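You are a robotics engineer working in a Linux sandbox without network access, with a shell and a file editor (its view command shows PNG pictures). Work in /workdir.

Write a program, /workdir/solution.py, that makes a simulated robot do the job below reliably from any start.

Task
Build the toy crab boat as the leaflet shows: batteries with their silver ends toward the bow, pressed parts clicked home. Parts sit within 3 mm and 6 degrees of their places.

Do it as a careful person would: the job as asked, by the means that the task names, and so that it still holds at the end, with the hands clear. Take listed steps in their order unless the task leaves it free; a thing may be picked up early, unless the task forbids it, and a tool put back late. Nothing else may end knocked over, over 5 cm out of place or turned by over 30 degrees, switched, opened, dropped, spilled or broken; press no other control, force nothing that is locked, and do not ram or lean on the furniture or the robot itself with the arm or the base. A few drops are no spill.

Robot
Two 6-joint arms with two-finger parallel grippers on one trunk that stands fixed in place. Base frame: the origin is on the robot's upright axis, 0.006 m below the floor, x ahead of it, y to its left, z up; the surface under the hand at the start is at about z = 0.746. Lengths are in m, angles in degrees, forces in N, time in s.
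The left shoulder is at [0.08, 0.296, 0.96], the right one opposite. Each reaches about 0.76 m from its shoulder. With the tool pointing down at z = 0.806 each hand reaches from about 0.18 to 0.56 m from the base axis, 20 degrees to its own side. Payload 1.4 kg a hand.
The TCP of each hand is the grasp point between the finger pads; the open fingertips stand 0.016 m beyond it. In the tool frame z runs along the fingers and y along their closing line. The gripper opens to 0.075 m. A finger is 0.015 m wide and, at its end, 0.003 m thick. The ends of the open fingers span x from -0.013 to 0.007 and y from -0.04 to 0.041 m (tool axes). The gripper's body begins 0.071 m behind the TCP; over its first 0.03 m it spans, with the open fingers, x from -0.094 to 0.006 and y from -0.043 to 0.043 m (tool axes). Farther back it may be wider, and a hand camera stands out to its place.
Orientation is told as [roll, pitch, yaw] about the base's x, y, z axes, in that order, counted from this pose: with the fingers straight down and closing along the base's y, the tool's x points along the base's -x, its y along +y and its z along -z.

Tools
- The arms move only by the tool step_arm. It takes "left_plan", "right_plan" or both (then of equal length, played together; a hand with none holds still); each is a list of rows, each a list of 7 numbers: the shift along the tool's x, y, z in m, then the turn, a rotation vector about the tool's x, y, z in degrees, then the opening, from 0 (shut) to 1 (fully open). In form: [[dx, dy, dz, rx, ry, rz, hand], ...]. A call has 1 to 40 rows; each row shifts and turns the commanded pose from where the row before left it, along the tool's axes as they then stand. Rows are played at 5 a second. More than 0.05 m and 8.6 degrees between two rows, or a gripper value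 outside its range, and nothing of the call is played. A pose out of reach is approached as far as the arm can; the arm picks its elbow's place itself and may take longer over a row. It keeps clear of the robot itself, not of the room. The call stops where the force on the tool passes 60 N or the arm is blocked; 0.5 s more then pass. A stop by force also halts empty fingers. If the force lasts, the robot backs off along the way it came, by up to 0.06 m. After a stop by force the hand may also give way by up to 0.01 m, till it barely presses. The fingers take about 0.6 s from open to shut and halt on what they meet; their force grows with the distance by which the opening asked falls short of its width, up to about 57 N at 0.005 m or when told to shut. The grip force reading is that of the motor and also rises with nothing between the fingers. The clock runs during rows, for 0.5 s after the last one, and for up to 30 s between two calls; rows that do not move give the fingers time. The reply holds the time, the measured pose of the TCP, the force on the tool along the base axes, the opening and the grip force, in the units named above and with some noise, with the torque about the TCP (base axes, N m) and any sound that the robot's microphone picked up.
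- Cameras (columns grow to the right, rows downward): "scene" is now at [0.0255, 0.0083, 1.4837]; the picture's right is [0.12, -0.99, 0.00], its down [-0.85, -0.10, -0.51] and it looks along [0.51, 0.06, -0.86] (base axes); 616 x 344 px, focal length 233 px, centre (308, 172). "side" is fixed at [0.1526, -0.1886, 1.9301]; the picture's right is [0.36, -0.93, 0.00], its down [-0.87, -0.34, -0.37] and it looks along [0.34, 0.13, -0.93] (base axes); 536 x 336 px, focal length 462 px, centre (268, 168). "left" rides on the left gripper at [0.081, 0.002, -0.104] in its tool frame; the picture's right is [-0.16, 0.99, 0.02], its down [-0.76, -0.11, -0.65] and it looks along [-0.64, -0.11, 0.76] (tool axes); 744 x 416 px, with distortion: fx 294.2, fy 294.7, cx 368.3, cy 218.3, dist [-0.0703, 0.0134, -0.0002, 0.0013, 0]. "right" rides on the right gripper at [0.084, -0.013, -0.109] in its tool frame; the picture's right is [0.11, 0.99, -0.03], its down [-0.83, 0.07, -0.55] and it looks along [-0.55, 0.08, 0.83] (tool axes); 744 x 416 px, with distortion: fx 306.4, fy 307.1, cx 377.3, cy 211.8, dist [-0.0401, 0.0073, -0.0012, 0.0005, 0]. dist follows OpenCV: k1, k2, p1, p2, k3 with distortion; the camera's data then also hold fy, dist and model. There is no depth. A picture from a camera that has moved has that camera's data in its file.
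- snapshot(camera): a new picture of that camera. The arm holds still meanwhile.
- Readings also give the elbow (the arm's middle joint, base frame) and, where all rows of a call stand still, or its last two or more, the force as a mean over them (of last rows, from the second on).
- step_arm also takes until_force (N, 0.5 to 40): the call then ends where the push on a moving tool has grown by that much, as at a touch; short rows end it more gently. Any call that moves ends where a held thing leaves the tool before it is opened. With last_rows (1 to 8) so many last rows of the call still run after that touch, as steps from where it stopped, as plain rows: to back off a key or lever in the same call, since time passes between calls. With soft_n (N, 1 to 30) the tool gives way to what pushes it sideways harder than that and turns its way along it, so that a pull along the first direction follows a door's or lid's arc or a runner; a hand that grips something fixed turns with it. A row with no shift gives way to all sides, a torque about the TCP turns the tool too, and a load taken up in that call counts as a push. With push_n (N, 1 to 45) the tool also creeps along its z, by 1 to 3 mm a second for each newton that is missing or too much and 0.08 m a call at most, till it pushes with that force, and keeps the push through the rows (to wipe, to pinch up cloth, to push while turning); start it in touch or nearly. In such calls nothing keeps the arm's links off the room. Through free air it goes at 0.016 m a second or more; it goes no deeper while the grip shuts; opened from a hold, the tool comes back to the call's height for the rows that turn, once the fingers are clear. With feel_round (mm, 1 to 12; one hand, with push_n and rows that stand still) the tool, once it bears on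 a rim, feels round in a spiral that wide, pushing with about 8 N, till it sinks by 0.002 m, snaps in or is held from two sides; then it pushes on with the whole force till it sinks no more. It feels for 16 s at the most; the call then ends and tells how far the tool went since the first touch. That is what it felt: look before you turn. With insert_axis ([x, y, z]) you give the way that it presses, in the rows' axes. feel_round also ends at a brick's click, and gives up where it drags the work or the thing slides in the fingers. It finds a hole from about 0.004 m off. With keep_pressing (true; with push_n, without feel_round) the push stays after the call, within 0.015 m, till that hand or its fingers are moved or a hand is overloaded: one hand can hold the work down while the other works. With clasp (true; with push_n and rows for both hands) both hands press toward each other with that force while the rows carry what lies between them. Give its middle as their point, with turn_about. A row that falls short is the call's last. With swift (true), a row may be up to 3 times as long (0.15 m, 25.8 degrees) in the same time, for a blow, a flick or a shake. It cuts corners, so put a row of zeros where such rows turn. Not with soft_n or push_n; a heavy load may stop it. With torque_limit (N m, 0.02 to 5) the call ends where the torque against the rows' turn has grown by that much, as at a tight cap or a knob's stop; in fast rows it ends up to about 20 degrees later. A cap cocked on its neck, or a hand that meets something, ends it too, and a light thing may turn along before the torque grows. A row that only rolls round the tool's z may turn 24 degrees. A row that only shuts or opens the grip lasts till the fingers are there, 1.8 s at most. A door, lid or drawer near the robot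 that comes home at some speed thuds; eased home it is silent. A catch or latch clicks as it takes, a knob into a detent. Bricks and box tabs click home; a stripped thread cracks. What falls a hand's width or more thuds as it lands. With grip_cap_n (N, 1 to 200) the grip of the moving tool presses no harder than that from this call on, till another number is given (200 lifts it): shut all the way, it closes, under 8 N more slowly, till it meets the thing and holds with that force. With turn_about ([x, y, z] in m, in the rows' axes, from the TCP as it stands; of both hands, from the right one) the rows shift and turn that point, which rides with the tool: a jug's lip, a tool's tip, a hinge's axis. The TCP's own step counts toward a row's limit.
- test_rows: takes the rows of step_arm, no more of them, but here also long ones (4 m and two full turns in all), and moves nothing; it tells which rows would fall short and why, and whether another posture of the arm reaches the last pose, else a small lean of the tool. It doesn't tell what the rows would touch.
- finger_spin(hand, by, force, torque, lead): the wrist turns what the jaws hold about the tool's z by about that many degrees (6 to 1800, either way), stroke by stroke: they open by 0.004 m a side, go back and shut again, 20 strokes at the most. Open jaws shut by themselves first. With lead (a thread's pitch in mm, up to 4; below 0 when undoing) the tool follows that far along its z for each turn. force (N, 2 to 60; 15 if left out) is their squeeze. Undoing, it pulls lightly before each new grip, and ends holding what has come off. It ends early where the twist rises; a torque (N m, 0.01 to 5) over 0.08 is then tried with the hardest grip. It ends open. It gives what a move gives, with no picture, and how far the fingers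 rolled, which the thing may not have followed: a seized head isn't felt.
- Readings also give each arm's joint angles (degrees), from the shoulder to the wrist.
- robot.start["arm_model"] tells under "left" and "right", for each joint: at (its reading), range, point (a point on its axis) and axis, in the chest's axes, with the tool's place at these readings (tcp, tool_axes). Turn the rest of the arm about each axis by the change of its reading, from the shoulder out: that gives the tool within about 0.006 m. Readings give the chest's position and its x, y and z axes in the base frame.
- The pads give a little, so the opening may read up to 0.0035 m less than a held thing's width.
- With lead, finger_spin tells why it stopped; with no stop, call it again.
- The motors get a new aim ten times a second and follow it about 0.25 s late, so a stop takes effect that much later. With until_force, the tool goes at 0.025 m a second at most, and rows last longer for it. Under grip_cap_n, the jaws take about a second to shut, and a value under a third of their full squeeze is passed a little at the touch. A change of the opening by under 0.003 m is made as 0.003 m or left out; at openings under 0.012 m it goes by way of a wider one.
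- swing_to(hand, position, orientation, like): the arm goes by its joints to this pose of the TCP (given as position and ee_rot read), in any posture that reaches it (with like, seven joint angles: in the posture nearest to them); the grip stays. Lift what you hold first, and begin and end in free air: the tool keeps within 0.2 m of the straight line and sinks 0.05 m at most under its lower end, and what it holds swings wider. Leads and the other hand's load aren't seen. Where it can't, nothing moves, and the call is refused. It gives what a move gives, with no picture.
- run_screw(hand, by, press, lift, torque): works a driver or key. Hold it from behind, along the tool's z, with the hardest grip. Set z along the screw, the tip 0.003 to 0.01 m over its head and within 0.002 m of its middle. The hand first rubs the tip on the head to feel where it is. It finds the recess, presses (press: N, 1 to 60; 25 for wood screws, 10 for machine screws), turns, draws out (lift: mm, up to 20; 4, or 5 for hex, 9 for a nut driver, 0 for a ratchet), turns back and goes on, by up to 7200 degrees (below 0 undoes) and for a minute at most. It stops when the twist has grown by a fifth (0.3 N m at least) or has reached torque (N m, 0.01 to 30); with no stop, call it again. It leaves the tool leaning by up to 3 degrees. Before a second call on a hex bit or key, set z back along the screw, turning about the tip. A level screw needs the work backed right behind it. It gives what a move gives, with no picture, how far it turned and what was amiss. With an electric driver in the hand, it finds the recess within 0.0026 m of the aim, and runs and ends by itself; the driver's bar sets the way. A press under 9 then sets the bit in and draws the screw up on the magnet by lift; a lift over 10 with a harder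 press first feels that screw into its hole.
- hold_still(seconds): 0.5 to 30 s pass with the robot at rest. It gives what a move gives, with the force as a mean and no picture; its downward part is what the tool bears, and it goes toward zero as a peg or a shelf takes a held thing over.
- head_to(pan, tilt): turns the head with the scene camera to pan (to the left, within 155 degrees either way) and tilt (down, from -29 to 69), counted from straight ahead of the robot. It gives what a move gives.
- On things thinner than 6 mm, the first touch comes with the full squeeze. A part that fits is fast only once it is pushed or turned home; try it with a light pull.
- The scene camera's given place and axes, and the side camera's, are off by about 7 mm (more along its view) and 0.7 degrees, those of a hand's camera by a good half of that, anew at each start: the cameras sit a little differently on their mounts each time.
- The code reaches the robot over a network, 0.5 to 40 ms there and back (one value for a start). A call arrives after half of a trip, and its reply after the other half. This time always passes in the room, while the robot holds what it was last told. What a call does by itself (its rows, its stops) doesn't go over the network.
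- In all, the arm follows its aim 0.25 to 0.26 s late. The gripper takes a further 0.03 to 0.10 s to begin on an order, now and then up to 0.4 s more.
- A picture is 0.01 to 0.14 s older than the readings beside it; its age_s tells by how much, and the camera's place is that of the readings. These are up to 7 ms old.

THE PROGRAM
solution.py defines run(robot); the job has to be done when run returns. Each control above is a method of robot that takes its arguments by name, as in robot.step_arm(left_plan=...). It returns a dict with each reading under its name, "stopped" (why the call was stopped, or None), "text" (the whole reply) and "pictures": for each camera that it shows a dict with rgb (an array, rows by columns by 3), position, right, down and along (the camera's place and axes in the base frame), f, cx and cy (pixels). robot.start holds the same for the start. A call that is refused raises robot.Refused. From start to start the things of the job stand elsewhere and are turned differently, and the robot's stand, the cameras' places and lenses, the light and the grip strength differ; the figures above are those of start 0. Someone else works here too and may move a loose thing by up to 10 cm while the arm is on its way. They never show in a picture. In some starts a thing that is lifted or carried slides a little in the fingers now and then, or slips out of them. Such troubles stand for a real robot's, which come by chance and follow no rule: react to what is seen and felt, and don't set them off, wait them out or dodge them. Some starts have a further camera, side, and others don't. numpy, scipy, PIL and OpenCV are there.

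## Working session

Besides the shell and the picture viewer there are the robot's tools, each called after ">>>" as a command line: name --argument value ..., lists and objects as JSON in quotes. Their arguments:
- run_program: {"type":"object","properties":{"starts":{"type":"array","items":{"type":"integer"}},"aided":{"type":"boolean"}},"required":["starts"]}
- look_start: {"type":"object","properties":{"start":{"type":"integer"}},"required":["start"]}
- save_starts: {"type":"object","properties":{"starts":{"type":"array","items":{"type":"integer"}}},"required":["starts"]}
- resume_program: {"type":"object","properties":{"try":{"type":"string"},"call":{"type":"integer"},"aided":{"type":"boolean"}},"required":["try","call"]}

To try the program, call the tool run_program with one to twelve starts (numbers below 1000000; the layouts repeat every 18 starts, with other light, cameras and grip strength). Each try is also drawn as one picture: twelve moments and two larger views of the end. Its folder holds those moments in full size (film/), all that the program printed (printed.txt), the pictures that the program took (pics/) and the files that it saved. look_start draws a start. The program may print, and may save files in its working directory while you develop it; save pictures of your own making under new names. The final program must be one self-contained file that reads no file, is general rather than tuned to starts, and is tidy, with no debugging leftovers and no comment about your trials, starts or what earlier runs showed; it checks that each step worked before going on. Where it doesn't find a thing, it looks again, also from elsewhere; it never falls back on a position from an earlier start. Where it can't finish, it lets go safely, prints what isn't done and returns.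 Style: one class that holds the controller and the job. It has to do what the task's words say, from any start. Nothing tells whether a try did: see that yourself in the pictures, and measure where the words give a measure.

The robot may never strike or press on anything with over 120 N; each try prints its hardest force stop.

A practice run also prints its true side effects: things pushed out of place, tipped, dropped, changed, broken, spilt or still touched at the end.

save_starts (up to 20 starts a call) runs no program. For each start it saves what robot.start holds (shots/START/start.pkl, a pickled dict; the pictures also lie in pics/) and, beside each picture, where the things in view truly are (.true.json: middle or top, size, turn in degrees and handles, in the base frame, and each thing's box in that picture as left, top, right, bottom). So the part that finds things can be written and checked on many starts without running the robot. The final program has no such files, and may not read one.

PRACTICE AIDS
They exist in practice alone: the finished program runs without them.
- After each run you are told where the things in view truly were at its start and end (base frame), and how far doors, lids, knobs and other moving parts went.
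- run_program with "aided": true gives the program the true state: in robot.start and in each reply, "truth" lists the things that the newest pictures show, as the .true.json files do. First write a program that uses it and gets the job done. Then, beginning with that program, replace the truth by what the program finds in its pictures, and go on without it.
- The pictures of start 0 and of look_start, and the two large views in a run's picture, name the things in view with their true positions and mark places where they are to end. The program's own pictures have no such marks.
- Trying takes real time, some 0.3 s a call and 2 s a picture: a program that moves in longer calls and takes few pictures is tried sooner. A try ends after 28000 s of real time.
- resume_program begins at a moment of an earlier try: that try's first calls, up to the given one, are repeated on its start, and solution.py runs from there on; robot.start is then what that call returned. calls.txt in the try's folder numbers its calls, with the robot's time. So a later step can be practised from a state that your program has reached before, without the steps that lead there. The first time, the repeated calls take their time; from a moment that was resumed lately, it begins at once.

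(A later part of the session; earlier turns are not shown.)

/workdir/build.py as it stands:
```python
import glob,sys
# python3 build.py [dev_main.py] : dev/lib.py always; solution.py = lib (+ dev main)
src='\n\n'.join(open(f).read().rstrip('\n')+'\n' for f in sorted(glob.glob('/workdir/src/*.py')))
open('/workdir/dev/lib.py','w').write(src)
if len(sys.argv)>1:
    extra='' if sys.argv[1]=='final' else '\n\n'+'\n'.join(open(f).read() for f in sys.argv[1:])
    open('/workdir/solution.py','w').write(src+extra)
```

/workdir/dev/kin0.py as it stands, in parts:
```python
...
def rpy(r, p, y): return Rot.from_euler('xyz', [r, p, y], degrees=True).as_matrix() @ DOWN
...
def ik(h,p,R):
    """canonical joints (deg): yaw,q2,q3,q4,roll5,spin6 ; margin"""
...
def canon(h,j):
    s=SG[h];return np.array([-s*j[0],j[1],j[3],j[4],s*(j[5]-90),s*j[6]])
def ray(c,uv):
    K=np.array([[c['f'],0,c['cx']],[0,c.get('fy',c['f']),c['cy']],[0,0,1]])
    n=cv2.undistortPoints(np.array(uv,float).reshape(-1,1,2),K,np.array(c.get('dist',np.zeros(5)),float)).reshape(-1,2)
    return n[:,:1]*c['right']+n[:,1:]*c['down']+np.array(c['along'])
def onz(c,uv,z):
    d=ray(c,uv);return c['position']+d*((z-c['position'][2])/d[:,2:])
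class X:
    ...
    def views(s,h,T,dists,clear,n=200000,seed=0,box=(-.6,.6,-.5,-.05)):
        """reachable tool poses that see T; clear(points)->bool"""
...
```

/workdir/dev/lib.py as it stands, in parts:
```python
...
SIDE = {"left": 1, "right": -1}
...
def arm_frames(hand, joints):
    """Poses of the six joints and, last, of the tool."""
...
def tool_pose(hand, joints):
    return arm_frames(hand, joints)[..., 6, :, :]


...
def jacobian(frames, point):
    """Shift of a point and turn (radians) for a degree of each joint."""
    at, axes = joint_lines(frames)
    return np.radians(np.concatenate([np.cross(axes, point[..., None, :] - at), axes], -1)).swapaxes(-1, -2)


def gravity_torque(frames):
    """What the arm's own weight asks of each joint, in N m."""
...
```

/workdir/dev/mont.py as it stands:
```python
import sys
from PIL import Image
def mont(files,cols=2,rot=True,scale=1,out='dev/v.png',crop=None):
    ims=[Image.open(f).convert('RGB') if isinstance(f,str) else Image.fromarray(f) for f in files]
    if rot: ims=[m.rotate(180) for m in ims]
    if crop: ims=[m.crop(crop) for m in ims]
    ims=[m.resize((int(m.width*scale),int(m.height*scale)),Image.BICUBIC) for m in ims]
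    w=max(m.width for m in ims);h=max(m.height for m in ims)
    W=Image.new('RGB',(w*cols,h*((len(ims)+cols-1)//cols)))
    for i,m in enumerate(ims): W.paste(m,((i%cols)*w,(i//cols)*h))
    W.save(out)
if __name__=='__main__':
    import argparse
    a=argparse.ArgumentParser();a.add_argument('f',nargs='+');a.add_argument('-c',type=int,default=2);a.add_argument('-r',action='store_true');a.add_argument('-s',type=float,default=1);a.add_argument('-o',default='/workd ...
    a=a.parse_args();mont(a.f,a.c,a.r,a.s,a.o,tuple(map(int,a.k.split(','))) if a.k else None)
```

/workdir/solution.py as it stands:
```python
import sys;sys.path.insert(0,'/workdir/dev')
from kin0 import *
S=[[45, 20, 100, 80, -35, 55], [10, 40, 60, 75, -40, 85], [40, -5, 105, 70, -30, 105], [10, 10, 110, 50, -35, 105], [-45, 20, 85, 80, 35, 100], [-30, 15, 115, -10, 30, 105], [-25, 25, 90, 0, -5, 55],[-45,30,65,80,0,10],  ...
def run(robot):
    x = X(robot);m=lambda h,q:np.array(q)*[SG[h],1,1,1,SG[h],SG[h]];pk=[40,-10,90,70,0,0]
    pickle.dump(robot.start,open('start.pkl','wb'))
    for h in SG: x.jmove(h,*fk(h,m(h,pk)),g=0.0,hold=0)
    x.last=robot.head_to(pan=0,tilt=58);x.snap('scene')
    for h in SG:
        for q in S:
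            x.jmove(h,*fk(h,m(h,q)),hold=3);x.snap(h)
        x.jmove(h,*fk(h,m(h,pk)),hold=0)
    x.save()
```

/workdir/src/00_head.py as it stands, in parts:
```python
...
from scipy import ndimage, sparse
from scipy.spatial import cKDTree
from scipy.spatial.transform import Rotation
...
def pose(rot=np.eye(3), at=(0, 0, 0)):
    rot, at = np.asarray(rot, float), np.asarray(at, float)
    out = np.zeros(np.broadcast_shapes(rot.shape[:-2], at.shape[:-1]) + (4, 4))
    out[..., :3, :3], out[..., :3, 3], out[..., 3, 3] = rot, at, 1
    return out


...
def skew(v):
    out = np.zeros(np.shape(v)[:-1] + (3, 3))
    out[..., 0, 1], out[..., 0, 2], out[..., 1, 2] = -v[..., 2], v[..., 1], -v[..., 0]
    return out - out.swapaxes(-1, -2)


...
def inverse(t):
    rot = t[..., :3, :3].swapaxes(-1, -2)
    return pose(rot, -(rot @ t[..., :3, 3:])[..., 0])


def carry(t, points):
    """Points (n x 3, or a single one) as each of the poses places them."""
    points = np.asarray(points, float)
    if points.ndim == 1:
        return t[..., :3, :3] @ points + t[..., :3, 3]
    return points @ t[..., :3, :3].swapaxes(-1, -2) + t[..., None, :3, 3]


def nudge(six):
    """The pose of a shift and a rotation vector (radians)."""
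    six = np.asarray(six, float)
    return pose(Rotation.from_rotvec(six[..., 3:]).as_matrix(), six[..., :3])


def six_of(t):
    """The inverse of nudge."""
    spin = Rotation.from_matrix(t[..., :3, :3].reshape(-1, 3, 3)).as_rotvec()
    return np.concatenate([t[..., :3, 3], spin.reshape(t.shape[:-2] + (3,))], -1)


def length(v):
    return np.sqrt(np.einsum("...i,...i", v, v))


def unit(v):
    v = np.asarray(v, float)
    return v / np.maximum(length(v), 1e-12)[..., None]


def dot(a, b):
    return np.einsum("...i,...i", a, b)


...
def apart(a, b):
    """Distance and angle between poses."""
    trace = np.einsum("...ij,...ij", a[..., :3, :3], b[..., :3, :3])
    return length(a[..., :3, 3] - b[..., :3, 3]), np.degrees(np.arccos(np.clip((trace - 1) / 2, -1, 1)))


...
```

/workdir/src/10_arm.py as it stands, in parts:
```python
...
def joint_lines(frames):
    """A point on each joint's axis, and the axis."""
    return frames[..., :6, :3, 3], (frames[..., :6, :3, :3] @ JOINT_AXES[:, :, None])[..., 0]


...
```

```bash
cd /workdir && cat > src/20_camera.py <<'EOF'
# ---------------------------------------------------------------- cameras

def camera_pose(picture):
    u, _, v = np.linalg.svd(np.stack([picture["right"], picture["down"], picture["along"]], 1))
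    return pose(u @ v, 1000 * np.array(picture["position"]))


def new_view(picture):
    """A picture with its lens and the pose that the robot gives for it."""
    return Record(rgb=np.ascontiguousarray(picture["rgb"], np.uint8), pose=camera_pose(picture),
                  focal=np.array([picture["f"], picture.get("fy", picture["f"])], float),
                  centre=np.array([picture["cx"], picture["cy"]], float) - 0.5,
                  dist=np.array(picture.get("dist", np.zeros(5)), float))


def to_pixels(view, local):
    """Where points, given in the camera's axes, show in its picture."""
    flat = np.clip(local[..., :2] / np.maximum(local[..., 2:], 1e-3), -3, 3)
    x, y = flat[..., 0], flat[..., 1]
    k1, k2, p1, p2, _ = view.dist
    r2 = x * x + y * y
    near = np.minimum(r2, 3.0)
    grow = 1 + near * (k1 + k2 * near)
    return np.stack([x * grow + 2 * p1 * x * y + p2 * (r2 + 2 * x * x),
                     y * grow + 2 * p2 * x * y + p1 * (r2 + 2 * y * y)], -1) * view.focal + view.centre


def to_rays(view, pixels):
    """Directions of pixels in the camera's axes, at a depth of one."""
    lens = np.array([[view.focal[0], 0, view.centre[0]], [0, view.focal[1], view.centre[1]], [0, 0, 1]])
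    flat = cv2.undistortPointsIter(np.array(pixels, float).reshape(-1, 1, 2), lens, view.dist, None, None,
                                   (cv2.TERM_CRITERIA_COUNT, 12, 0)).reshape(-1, 2)
    return np.c_[flat, np.ones(len(flat))]


def in_picture(view, pixels, border=2):
    rows, columns = view.rgb.shape[:2]
    return ((pixels >= border) & (pixels <= (columns - 1 - border, rows - 1 - border))).all(-1)


def sample(image, pixels):
    """The image's values between its pixels."""
    flat = np.reshape(pixels, (-1, 2))
    block = np.zeros((len(flat) // 256 + 1, 256, 2), np.float32)
    block.reshape(-1, 2)[:len(flat)] = flat
    out = cv2.remap(image, block, None, cv2.INTER_LINEAR, borderMode=cv2.BORDER_REPLICATE)
    return out.reshape((-1,) + image.shape[2:])[:len(flat)].reshape(pixels.shape[:-1] + image.shape[2:])


# ---------------------------------------------------------------- calibration

# The faults of an arm's readings, six numbers a row: the joints' offsets, their sag for each N m,
# their play, and the camera's misplacement on its bracket.
FAULT_MEAN = np.array([[0, 0, 0, 0, 0, 0], [0, .05, .07, .5, .6, .3], [-.1, -.05, -.05, -.05, -.05, -.05],
                       [0, 0, 0, 0, 0, 0]], float)
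FAULT_SPREAD = np.array([[2, 2, 2, 2, 2, 2], [.01, .06, .1, .5, .8, .8], [.15, .1, .1, .1, .1, .1],
                         [4, 4, 6, .012, .012, .012]], float)


def true_joints(hand, joints, lean, faults):
    """Where the links stand when the motors read joints and lag their aim to the side given by lean."""
    torque = gravity_torque(arm_frames(hand, joints))
    return joints + faults[..., 0, :] + faults[..., 1, :] * torque + faults[..., 2, :] * lean


def find_marks(view, mask):
    """Distinct spots of a picture: their rays and descriptors."""
    sift = cv2.SIFT_create(1200, contrastThreshold=0.02, enable_precise_upscale=True)
    spots, words = sift.detectAndCompute(view.rgb, mask)
    if len(spots) < 20:
        return np.zeros((0, 3)), np.zeros((0, 128), np.float32)
    return to_rays(view, [spot.pt for spot in spots]), np.sqrt(words / words.sum(1, keepdims=True))


def match_marks(one, two, turned):
    """Indices of the marks that two pictures share; turned is about the rotation between the cameras."""
    if not (len(one[0]) and len(two[0])):
        return []
    like = one[1] @ two[1].T
    rows, best = np.arange(len(like)), like.argmax(1)
    first = like[rows, best]
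    mutual = first >= like.max(0)[best]
    like[rows, best] = 0
    rows = rows[mutual & (1 - first < 0.55 * (1 - like.max(1)))]
    if len(rows) < 15:
        return []
    essential, good = cv2.findEssentialMat(one[0][rows, :2], two[0][best[rows], :2], np.eye(3),
                                           cv2.USAC_FAST, 0.999, 1 / 300)
    if good is None or good.sum() < 14:
        return []
    if min(apart(pose(rot), turned)[1] for rot in cv2.decomposeEssentialMat(essential[:3])[:2]) > 16:
        return []
    rows = rows[good.ravel() > 0]
    return zip(rows, best[rows])


def track_marks(views, marks):
    """Marks seen in three pictures or more: for each sighting the picture, the mark's number and the ray."""
    first = np.cumsum([0] + [len(rays) for rays, _ in marks])
    links = np.array([(first[i] + a, first[j] + b) for i, j in itertools.combinations(range(len(views)), 2)
                      for a, b in match_marks(marks[i], marks[j], inverse(views[j].pose) @ views[i].pose)])
    graph = sparse.coo_matrix((np.ones(len(links)), links.reshape(-1, 2).T), (first[-1], first[-1]))
    track = sparse.csgraph.connected_components(graph, directed=False)[1]
    picture = np.repeat(np.arange(len(views)), np.diff(first))
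    sightings = np.bincount(track)
    pictures = np.bincount(np.unique(np.c_[track, picture], axis=0)[:, 0])
    keep = ((sightings >= 3) & (sightings == pictures))[track]
    return picture[keep], np.unique(track[keep], return_inverse=True)[1], np.vstack([m[0] for m in marks])[keep]


def triangulate(cameras, track, rays):
    way, origin = unit((cameras[:, :3, :3] @ rays[..., None])[..., 0]), cameras[:, :3, 3]
    across = np.eye(3) * (1 + 1e-5) - way[:, :, None] * way[:, None]
    normal, known = np.zeros((track.max() + 1, 3, 3)), np.zeros((track.max() + 1, 3, 1))
    np.add.at(normal, track, across)
    np.add.at(known, track, across @ (origin + 1000 * way)[..., None])
    points = np.linalg.solve(normal, known)[..., 0]
    behind = dot(points[track] - origin, way) < 40
    points[track[behind]] = (origin + 1500 * way)[behind]
    return points


def bundle_adjust(views, sightings, predict):
    """Both arms' faults, from marks seen in many pictures; predict(faults) gives the cameras' poses.

    Also gives the pose of each picture, the marks' places and the share of sightings that fit."""
    picture, track, rays = sightings
    count, marks = len(views), track.max() + 1
    mean, spread = np.tile(FAULT_MEAN.ravel(), 2), np.tile(FAULT_SPREAD.ravel(), 2)
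    slack = np.ravel([[.4] * 3 + [.0013] * 3 if view.hand else [8] * 3 + [.013] * 3 for view in views])
    faults, cameras, blocks = mean.copy(), predict(mean), np.arange(len(rays) + 1)
    for step, blur in enumerate([30] * 5 + [10] * 5 + [3] * 5 + [1] * 5 + [.5] * 6):
        if step % 5 == 0:
            points = triangulate(cameras[picture], track, rays) if blur > .5 else points
            back = inverse(predict(faults))
            effect = np.array([six_of(back @ predict(faults + d)).ravel() * 1e4 for d in 1e-4 * np.eye(len(mean))]).T
        back = inverse(cameras)[picture]
        local = carry(back, points[track][:, None])[:, 0]
        depth = np.maximum(local[:, 2:], 20)
        miss = 300 * (local[:, :2] / depth - rays[:, :2])
        weight = (local[:, 2] > 20) / np.hypot(blur, length(miss))
        lens = np.concatenate([np.eye(2) / depth[..., None], -(local[:, :2] / depth ** 2)[..., None]], 2)
        lens *= 300 * weight[:, None, None]
        by_point = lens @ back[:, :3, :3]
        a = sparse.bsr_matrix((np.concatenate([-lens, lens @ skew(local)], 2), picture, blocks),
                              shape=(2 * len(rays), 6 * count))
        b = sparse.bsr_matrix((by_point, track, blocks), shape=(2 * len(rays), 3 * marks))
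        own = np.tile(np.eye(3) * (3e-6 if blur < 3 else 3e-7), (marks, 1, 1))
        np.add.at(own, track, by_point.swapaxes(1, 2) @ by_point)
        own = sparse.bsr_matrix((np.linalg.inv(own), np.arange(marks), np.arange(marks + 1)))
        error, mixed = (miss * weight[:, None]).ravel(), a.T @ b
        astray = six_of(inverse(predict(faults)) @ cameras).ravel() / slack
        trust = np.repeat(1 / np.sqrt(1 + length(astray.reshape(-1, 6)) ** 2 / 50), 6)
        tie = np.hstack([np.eye(6 * count), -effect]) * (trust / slack)[:, None]
        normal = tie.T @ tie + np.diag(np.r_[np.zeros(6 * count), spread ** -2])
        slope = tie.T @ (astray * trust) + np.r_[a.T @ error - mixed @ (own @ (b.T @ error)),
                                                 (faults - mean) / spread ** 2]
        normal[:6 * count, :6 * count] += (a.T @ a - mixed @ own @ mixed.T).toarray()
        change = -np.linalg.solve(normal, slope)
        points = points - (own @ (b.T @ error + mixed.T @ change[:6 * count])).reshape(-1, 3)
        cameras, faults = cameras @ nudge(change[:6 * count].reshape(-1, 6)), faults + change[6 * count:]
    fits = length(miss) < 1
    return faults.reshape(2, 4, 6), cameras, points[np.bincount(track, fits) >= 3], fits.mean()
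EOF
sed -i 's/^from scipy.spatial import cKDTree/from scipy.sparse.csgraph import connected_components\nfrom scipy.spatial import cKDTree/' src/00_head.py; sed -i 's/sparse.csgraph.connected_components/connected_components/' src/20_camera.py
python3 build.py
cat > dev/data.py <<'EOF'
import os;os.environ.setdefault('OPENBLAS_NUM_THREADS','1')
import sys;sys.path.insert(0,'/workdir/dev')
from lib import *
import kin0,pickle,glob,time
from mont import mont
np.set_printoptions(precision=2,suppress=True,linewidth=220)
def logdir(s): return glob.glob(f'/workdir/runs/01[234]_start{s}')[0]
def views_of(L):
    V=[];mount={}
    for l in L:
        v=new_view(l['pic']);r=l['read'];v.hand=l['cam'] if l['cam'] in SIDE else None;v.arms={};v.tag=l['tag'];v.truth=l['truth']
        for h in SIDE:
            T=pose(kin0.rpy(*r[h+'_ee_rot']),1e3*np.array(r[h+'_position']));q=kin0.canon(h,r[h+'_joint angles'])
            F=arm_frames(h,q);J=jacobian(F,F[6,:3,3]);e=np.r_[T[:3,3]-F[6,:3,3],six_of(T@inverse(F[6]))[3:]];w=np.array([10]*3+[1000]*3)
            q=q+np.linalg.lstsq(np.r_[J*w[:,None],np.eye(6)/.04],np.r_[e*w,np.zeros(6)],rcond=None)[0]
            v.arms[h]=Record(joints=q,lean=np.tanh((kin0.ik(h,*l['cmd'][h])[0]-q)/.3),opening=1e3*r[h+'_opening'])
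            if h==v.hand: mount.setdefault(h,[]).append(six_of(inverse(tool_pose(h,q))@v.pose))
        V.append(v)
    return V,{h:nudge(np.mean(m,0)) for h,m in mount.items()},mount
def predictor(V,mount):
    base=np.array([v.pose for v in V]);I={h:[i for i,v in enumerate(V) if v.hand==h] for h in SIDE}
    Q={h:np.array([V[i].arms[h].joints for i in I[h]]) for h in SIDE};Ln={h:np.array([V[i].arms[h].lean for i in I[h]]) for h in SIDE}
    def predict(f):
        out=base.copy()
        for h,g in zip(SIDE,f.reshape(2,-1,6)): out[I[h]]=tool_pose(h,true_joints(h,Q[h],Ln[h],g))@mount[h]@nudge(g[3])
        return out
    return predict
if __name__=='__main__':
  cv2.setNumThreads(1)
  for s in sys.argv[1:]:
    t=time.time();V,mount,mm=views_of(pickle.load(open(logdir(s)+'/log.pkl','rb')))
    masks={h:1-cv2.dilate((np.percentile([v.rgb.max(2) for v in V if v.hand==h],80,axis=0)<110).astype(np.uint8),np.ones((13,13))) for h in SIDE}
    f=logdir(s)+'/sight.pkl'
    if not os.path.exists(f): pickle.dump(track_marks(V,[find_marks(v,masks.get(v.hand)) for v in V]),open(f,'wb'))
    S=pickle.load(open(f,'rb'));t1=time.time();pr=predictor(V,mount)
    faults,C,P,share=bundle_adjust(V,S,pr);d,a=apart(pr(faults),C)
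    print(s,len(S[0]),'min',np.bincount(S[0]).min(),'fit %.2f'%share,'res mm %.2f %.2f deg %.3f %.3f'%(np.median(d[1:]),d[1:].max(),np.median(a[1:]),a[1:].max()),'t %.0f %.0f'%(t1-t,time.time()-t1),flush=True)
    for v,c in zip(V,C):
        v.pose=c
        for h,g in zip(SIDE,faults): v.arms[h].frames=arm_frames(h,true_joints(h,v.arms[h].joints,v.arms[h].lean,g))
    pickle.dump(Record(V=V,mount=mount,faults=faults,P=P),open(logdir(s)+'/cal.pkl','wb'))
EOF
(python3 dev/data.py 0 1 2 3 4 5 6 7 8 & python3 dev/data.py 9 10 11 12 13 14 15 16 17; wait)
cat > /tmp/a.py <<'EOF'
import sys;sys.path.insert(0,'/workdir/dev')
from data import *
F=np.array([pickle.load(open(logdir(s)+'/cal.pkl','rb')).faults for s in range(18)])
print(np.c_[F[:,0].mean(0),F[:,1].mean(0),F.std((0,1))].round(3))
D=pickle.load(open(logdir(9)+'/cal.pkl','rb'));V,m,mm=views_of(pickle.load(open('runs/008_start9/log.pkl','rb')))
print('mount std',np.std(mm['left'],0)*[1,1,1,57,57,57])
C=np.array([camera_pose(c) for c in pickle.load(open('runs/008_start9/cams.pkl','rb'))]);P=predictor(V,D.mount)(D.faults)
for sl in (slice(2,53),slice(53,95)):
    e=(carry(P,[0,0,130])-carry(C,[0,0,130]))[sl];print(e.mean(0),e.std(0),np.median(apart(P,C)[1][sl]))
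EOF
python3 /tmp/a.py
```

```text
0 9373 min 40 fit 0.96 res mm 0.31 0.71 deg 0.082 0.175 t 5 0
9 7234 min 54 fit 0.96 res mm 0.26 0.67 deg 0.098 0.171 t 5 0
1 7331 min 64 fit 0.93 res mm 0.33 0.83 deg 0.071 0.170 t 5 1
10 7072 min 8 fit 0.94 res mm 0.33 1.48 deg 0.098 0.249 t 5 0
11 6700 min 10 fit 0.96 res mm 0.25 0.65 deg 0.085 0.200 t 5 0
2 9756 min 37 fit 0.96 res mm 0.41 1.08 deg 0.115 0.231 t 5 1
12 7286 min 28 fit 0.95 res mm 0.32 0.79 deg 0.106 0.175 t 5 0
3 8732 min 85 fit 0.95 res mm 0.34 0.87 deg 0.093 0.202 t 5 1
13 7846 min 51 fit 0.95 res mm 0.35 0.80 deg 0.108 0.169 t 5 1
4 8632 min 47 fit 0.96 res mm 0.31 0.78 deg 0.083 0.187 t 5 1
14 8371 min 30 fit 0.95 res mm 0.27 0.99 deg 0.095 0.200 t 5 0
5 9458 min 70 fit 0.97 res mm 0.38 1.19 deg 0.102 0.199 t 5 0
15 9028 min 91 fit 0.96 res mm 0.45 1.14 deg 0.123 0.277 t 4 1
6 9272 min 65 fit 0.96 res mm 0.42 0.89 deg 0.078 0.260 t 5 1
16 8856 min 97 fit 0.96 res mm 0.39 1.19 deg 0.095 0.266 t 5 1
7 6683 min 0 fit 0.96 res mm 0.30 0.83 deg 0.109 0.273 t 4 1
8 7206 min 13 fit 0.96 res mm 0.23 1.09 deg 0.077 0.190 t 5 0
17 8799 min 61 fit 0.96 res mm 0.34 0.89 deg 0.091 0.174 t 5 1
[[-0.26  0.32 -0.28  0.29  0.34  0.1  -0.05  0.28 -0.04  0.41 -0.12  0.98  1.15  0.41  0.47  1.83  1.16  1.96]
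 [ 0.    0.05  0.04  0.52  1.26  0.3   0.    0.05  0.02  0.53  1.18  0.3   0.    0.01  0.04  0.08  0.2   0.  ]
 [-0.19 -0.07 -0.04 -0.08 -0.05 -0.08 -0.18 -0.07 -0.05 -0.08 -0.04 -0.08  0.03  0.02  0.03  0.02  0.02  0.02]
 [-0.79  0.46 -0.02 -0.   -0.    0.   -0.82 -0.96 -1.32 -0.    0.   -0.    1.89  2.49  3.96  0.    0.    0.  ]]
mount std [0.13 0.12 0.12 0.04 0.04 0.03]
[ 0.68 -0.19 -0.84] [0.97 0.66 0.68] 0.1637806000556226
[ 0.49  0.18 -0.38] [0.58 0.64 0.36] 0.1917639747336301
```

```bash
cd /workdir && cat > /tmp/a.py <<'EOF'
import sys;sys.path.insert(0,'/workdir/dev')
from data import *
E=[]
for s in range(18):
    D=pickle.load(open(logdir(s)+'/cal.pkl','rb'));n=np.bincount(pickle.load(open(logdir(s)+'/sight.pkl','rb'))[0]);P=predictor(D.V,D.mount)(D.faults)
    for h in SIDE:
        I=[i for i,v in enumerate(D.V) if v.hand==h and n[i]>100];C=np.array([D.V[i].pose for i in I]);F=np.array([D.V[i].arms[h].frames for i in I]);q=np.array([D.V[i].arms[h].joints for i in I]);ln=np.array([D.V[i].arms[h].lean for i in I])
        w=np.array([1,1,1,250,250,250]);r=six_of(inverse(P[I])@C)*w;J=jacobian(F,C[:,:3,3]);Rt=C[:,:3,:3].swapaxes(1,2);J=np.concatenate([Rt@J[:,:3],Rt@J[:,3:]],1)*w[:,None]
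        E.append((r,J,F,q,ln,np.tile(np.diag(w),(len(I),1,1))))
def feats(F,q,ln):
    at,ax=joint_lines(F);tau=gravity_torque(F)
    mom=lambda k,d:dot(np.cross((F[:,k,:3,:3]@d)[:,None],-Z),ax)*(np.arange(6)<=k)
    return dict(one=1+0*q,tau=tau,ln=ln,sg=np.tanh(tau/.03),sg2=np.tanh(tau/.3),mx=mom(5,X),my=mom(5,Y),mz=mom(5,Z),lin=q/57.3,s=np.sin(np.radians(q)),c=np.cos(np.radians(q)),s2=np.sin(np.radians(2*q)),c2=np.cos(np.radians(2*q)),lag=np.arctanh(ln.clip(-1+1e-9,1-1e-9))*.3,sl=np.sign(ln))
def fit(own,shared,pr=.01):
    A=[];b=[];dof=0
    for r,J,F,q,ln,H in E:
        f=feats(F,q,ln);M=np.concatenate([J*f[k][:,None] for k in own]+[H],2).reshape(r.size,-1)
        Pm=np.eye(r.size)-M@np.linalg.solve(M.T@M+pr*np.eye(M.shape[1]),M.T);dof+=np.trace(Pm)
        b.append(Pm@r.ravel());A.append(Pm@np.concatenate([J*f[k][:,None] for k in shared],2).reshape(r.size,-1))
    A=np.vstack(A);b=np.concatenate(b);x=np.linalg.solve(A.T@A+.1*np.eye(A.shape[1]),A.T@b);e=b-A@x
    print(own,shared,'%.3f'%np.sqrt((e**2).sum()/dof),e.reshape(-1,6).std(0),x)
for k in ['one','sg','sg2','mx','my','mz','lin','lag','sl']: fit(['one','tau','ln'],[k])
for k in [['sg'],['lin'],['s','c'],['s2','c2']]: fit(['one','tau','ln']+k,['mx'])
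EOF
python3 /tmp/a.py
```

```text
['one', 'tau', 'ln'] ['one'] 0.298 [0.24 0.25 0.25 0.26 0.29 0.26] [ 0.    0.    0.    0.01 -0.01  0.  ]
['one', 'tau', 'ln'] ['sg'] 0.281 [0.24 0.24 0.23 0.21 0.27 0.26] [ 0.    0.    0.    0.07  0.11 -0.  ]
['one', 'tau', 'ln'] ['sg2'] 0.277 [0.24 0.24 0.23 0.2  0.26 0.26] [ 0.    0.01  0.01  0.16  1.21 -0.  ]
['one', 'tau', 'ln'] ['mx'] 0.297 [0.24 0.24 0.25 0.25 0.28 0.28] [ 0.   -0.01  0.02  0.04  0.08 -0.02]
['one', 'tau', 'ln'] ['my'] 0.298 [0.24 0.25 0.25 0.26 0.29 0.26] [ 0.   -0.    0.    0.   -0.01  0.  ]
['one', 'tau', 'ln'] ['mz'] 0.288 [0.24 0.24 0.24 0.23 0.27 0.27] [ 0.   -0.03  0.17  1.39  0.1   0.  ]
['one', 'tau', 'ln'] ['lin'] 0.284 [0.24 0.24 0.23 0.23 0.28 0.26] [-0.02 -0.08 -0.01  0.15 -0.44  0.01]
['one', 'tau', 'ln'] ['lag'] 0.297 [0.24 0.25 0.24 0.26 0.29 0.26] [ 0.04 -0.01 -0.03 -0.02  0.03 -0.05]
['one', 'tau', 'ln'] ['sl'] 0.297 [0.23 0.25 0.25 0.26 0.29 0.26] [-0.02 -0.05  0.   -0.02 -0.1   0.  ]
['one', 'tau', 'ln', 'sg'] ['mx'] 0.278 [0.24 0.24 0.22 0.2  0.25 0.26] [ 0.   -0.01  0.04 -0.09 -0.06 -0.02]
['one', 'tau', 'ln', 'lin'] ['mx'] 0.276 [0.2  0.22 0.22 0.22 0.25 0.25] [ 0.    0.   -0.   -0.    0.05 -0.06]
['one', 'tau', 'ln', 's', 'c'] ['mx'] 0.263 [0.19 0.21 0.19 0.22 0.19 0.23] [ 0.   -0.01 -0.01 -0.02 -0.03 -0.07]
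['one', 'tau', 'ln', 's2', 'c2'] ['mx'] 0.260 [0.2  0.22 0.18 0.2  0.19 0.23] [ 0.    0.01 -0.02  0.03 -0.   -0.03]
```

```bash
cd /workdir && python3 - <<'EOF'
import re
s=open('src/20_camera.py').read()
a=s.index('FAULT_MEAN =');b=s.index('def true_joints')
s=s[:a]+'''FAULT_MEAN = np.array([[0, 0, 0, 0, 0, 0], [0, .05, .03, .42, .95, .3], [-.18, -.07, -.045, -.08, -.045, -.08],
                       [0, 0, 0, 0, 0, 0]], float)
FAULT_SPREAD = np.array([[1.2, 1.2, .8, .8, 2.2, 2], [.01, .025, .04, .12, .3, .1], [.04, .03, .03, .03, .03, .03],
                         [2.5, 2.5, 5, .008, .008, .008]], float)
WRIST_PLAY = np.array([0, 0, 0, .07, .11, 0])


'''+s[b:]
s=s.replace('''    return joints + faults[..., 0, :] + faults[..., 1, :] * torque + faults[..., 2, :] * lean
''','''    return joints + faults[0] + faults[1] * torque + faults[2] * lean + WRIST_PLAY * np.tanh(torque / .03)
''')
open('src/20_camera.py','w').write(s)
EOF
python3 build.py; (python3 dev/data.py 0 1 2 3 4 5 6 7 8 >/dev/null & python3 dev/data.py 9 10 11 12 13 14 15 16 17|tail -2; wait)
cat >> dev/data.py <<'EOF'
def load(s):
    D=pickle.load(open(logdir(s)+'/cal.pkl','rb'));tr={}
    for v in D.V:
        for t in v.truth or []: tr[(t['name'],tuple(np.round(t['centre'],2)))]=t
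    D.truth=list(tr.values());d=[t for t in D.truth if t['name']=='boat deck'][0];D.s=max(d['size'])/.36
    D.z=np.median([1e3*(t['centre'][2]-t['size'][2]/2) for t in D.truth]);return D
EOF
cat > /tmp/a.py <<'EOF'
import sys;sys.path.insert(0,'/workdir/dev')
from data import *
ims=[]
for s in map(int,sys.argv[1:]):
    D=load(s);x,y=np.meshgrid(np.arange(860,170,-2.),np.arange(660,-780,-2.),indexing='ij');P=np.stack([x,y,0*x+D.z+5],-1);S=[]
    masks={h:1-cv2.dilate((np.percentile([v.rgb.max(2) for v in D.V if v.hand==h],80,axis=0)<110).astype(np.uint8),np.ones((13,13))) for h in SIDE}
    for v in D.V[1:]:
        L=carry(inverse(v.pose),P);uv=to_pixels(v,L);ok=in_picture(v,uv)&(L[...,2]>20)&(sample(masks[v.hand],uv)>0)&(length(L)<520)
        S.append(np.where(ok[...,None],sample(v.rgb,uv),np.nan).astype(np.float32))
    S=np.sort(S,0);n=(~np.isnan(S)).sum(0);im=np.nan_to_num(np.take_along_axis(S,(n//2)[None],0)[0]).astype(np.uint8);cv2.putText(im,str(s),(5,25),0,.9,(255,255,0),2);ims.append(im)
mont(ims,3,False)
EOF
python3 /tmp/a.py 1 3 4 8 10 11 12 14 17
```

```text
16 8856 min 97 fit 0.96 res mm 0.38 1.42 deg 0.081 0.281 t 0 1
17 8799 min 61 fit 0.96 res mm 0.35 0.90 deg 0.073 0.154 t 0 1
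```

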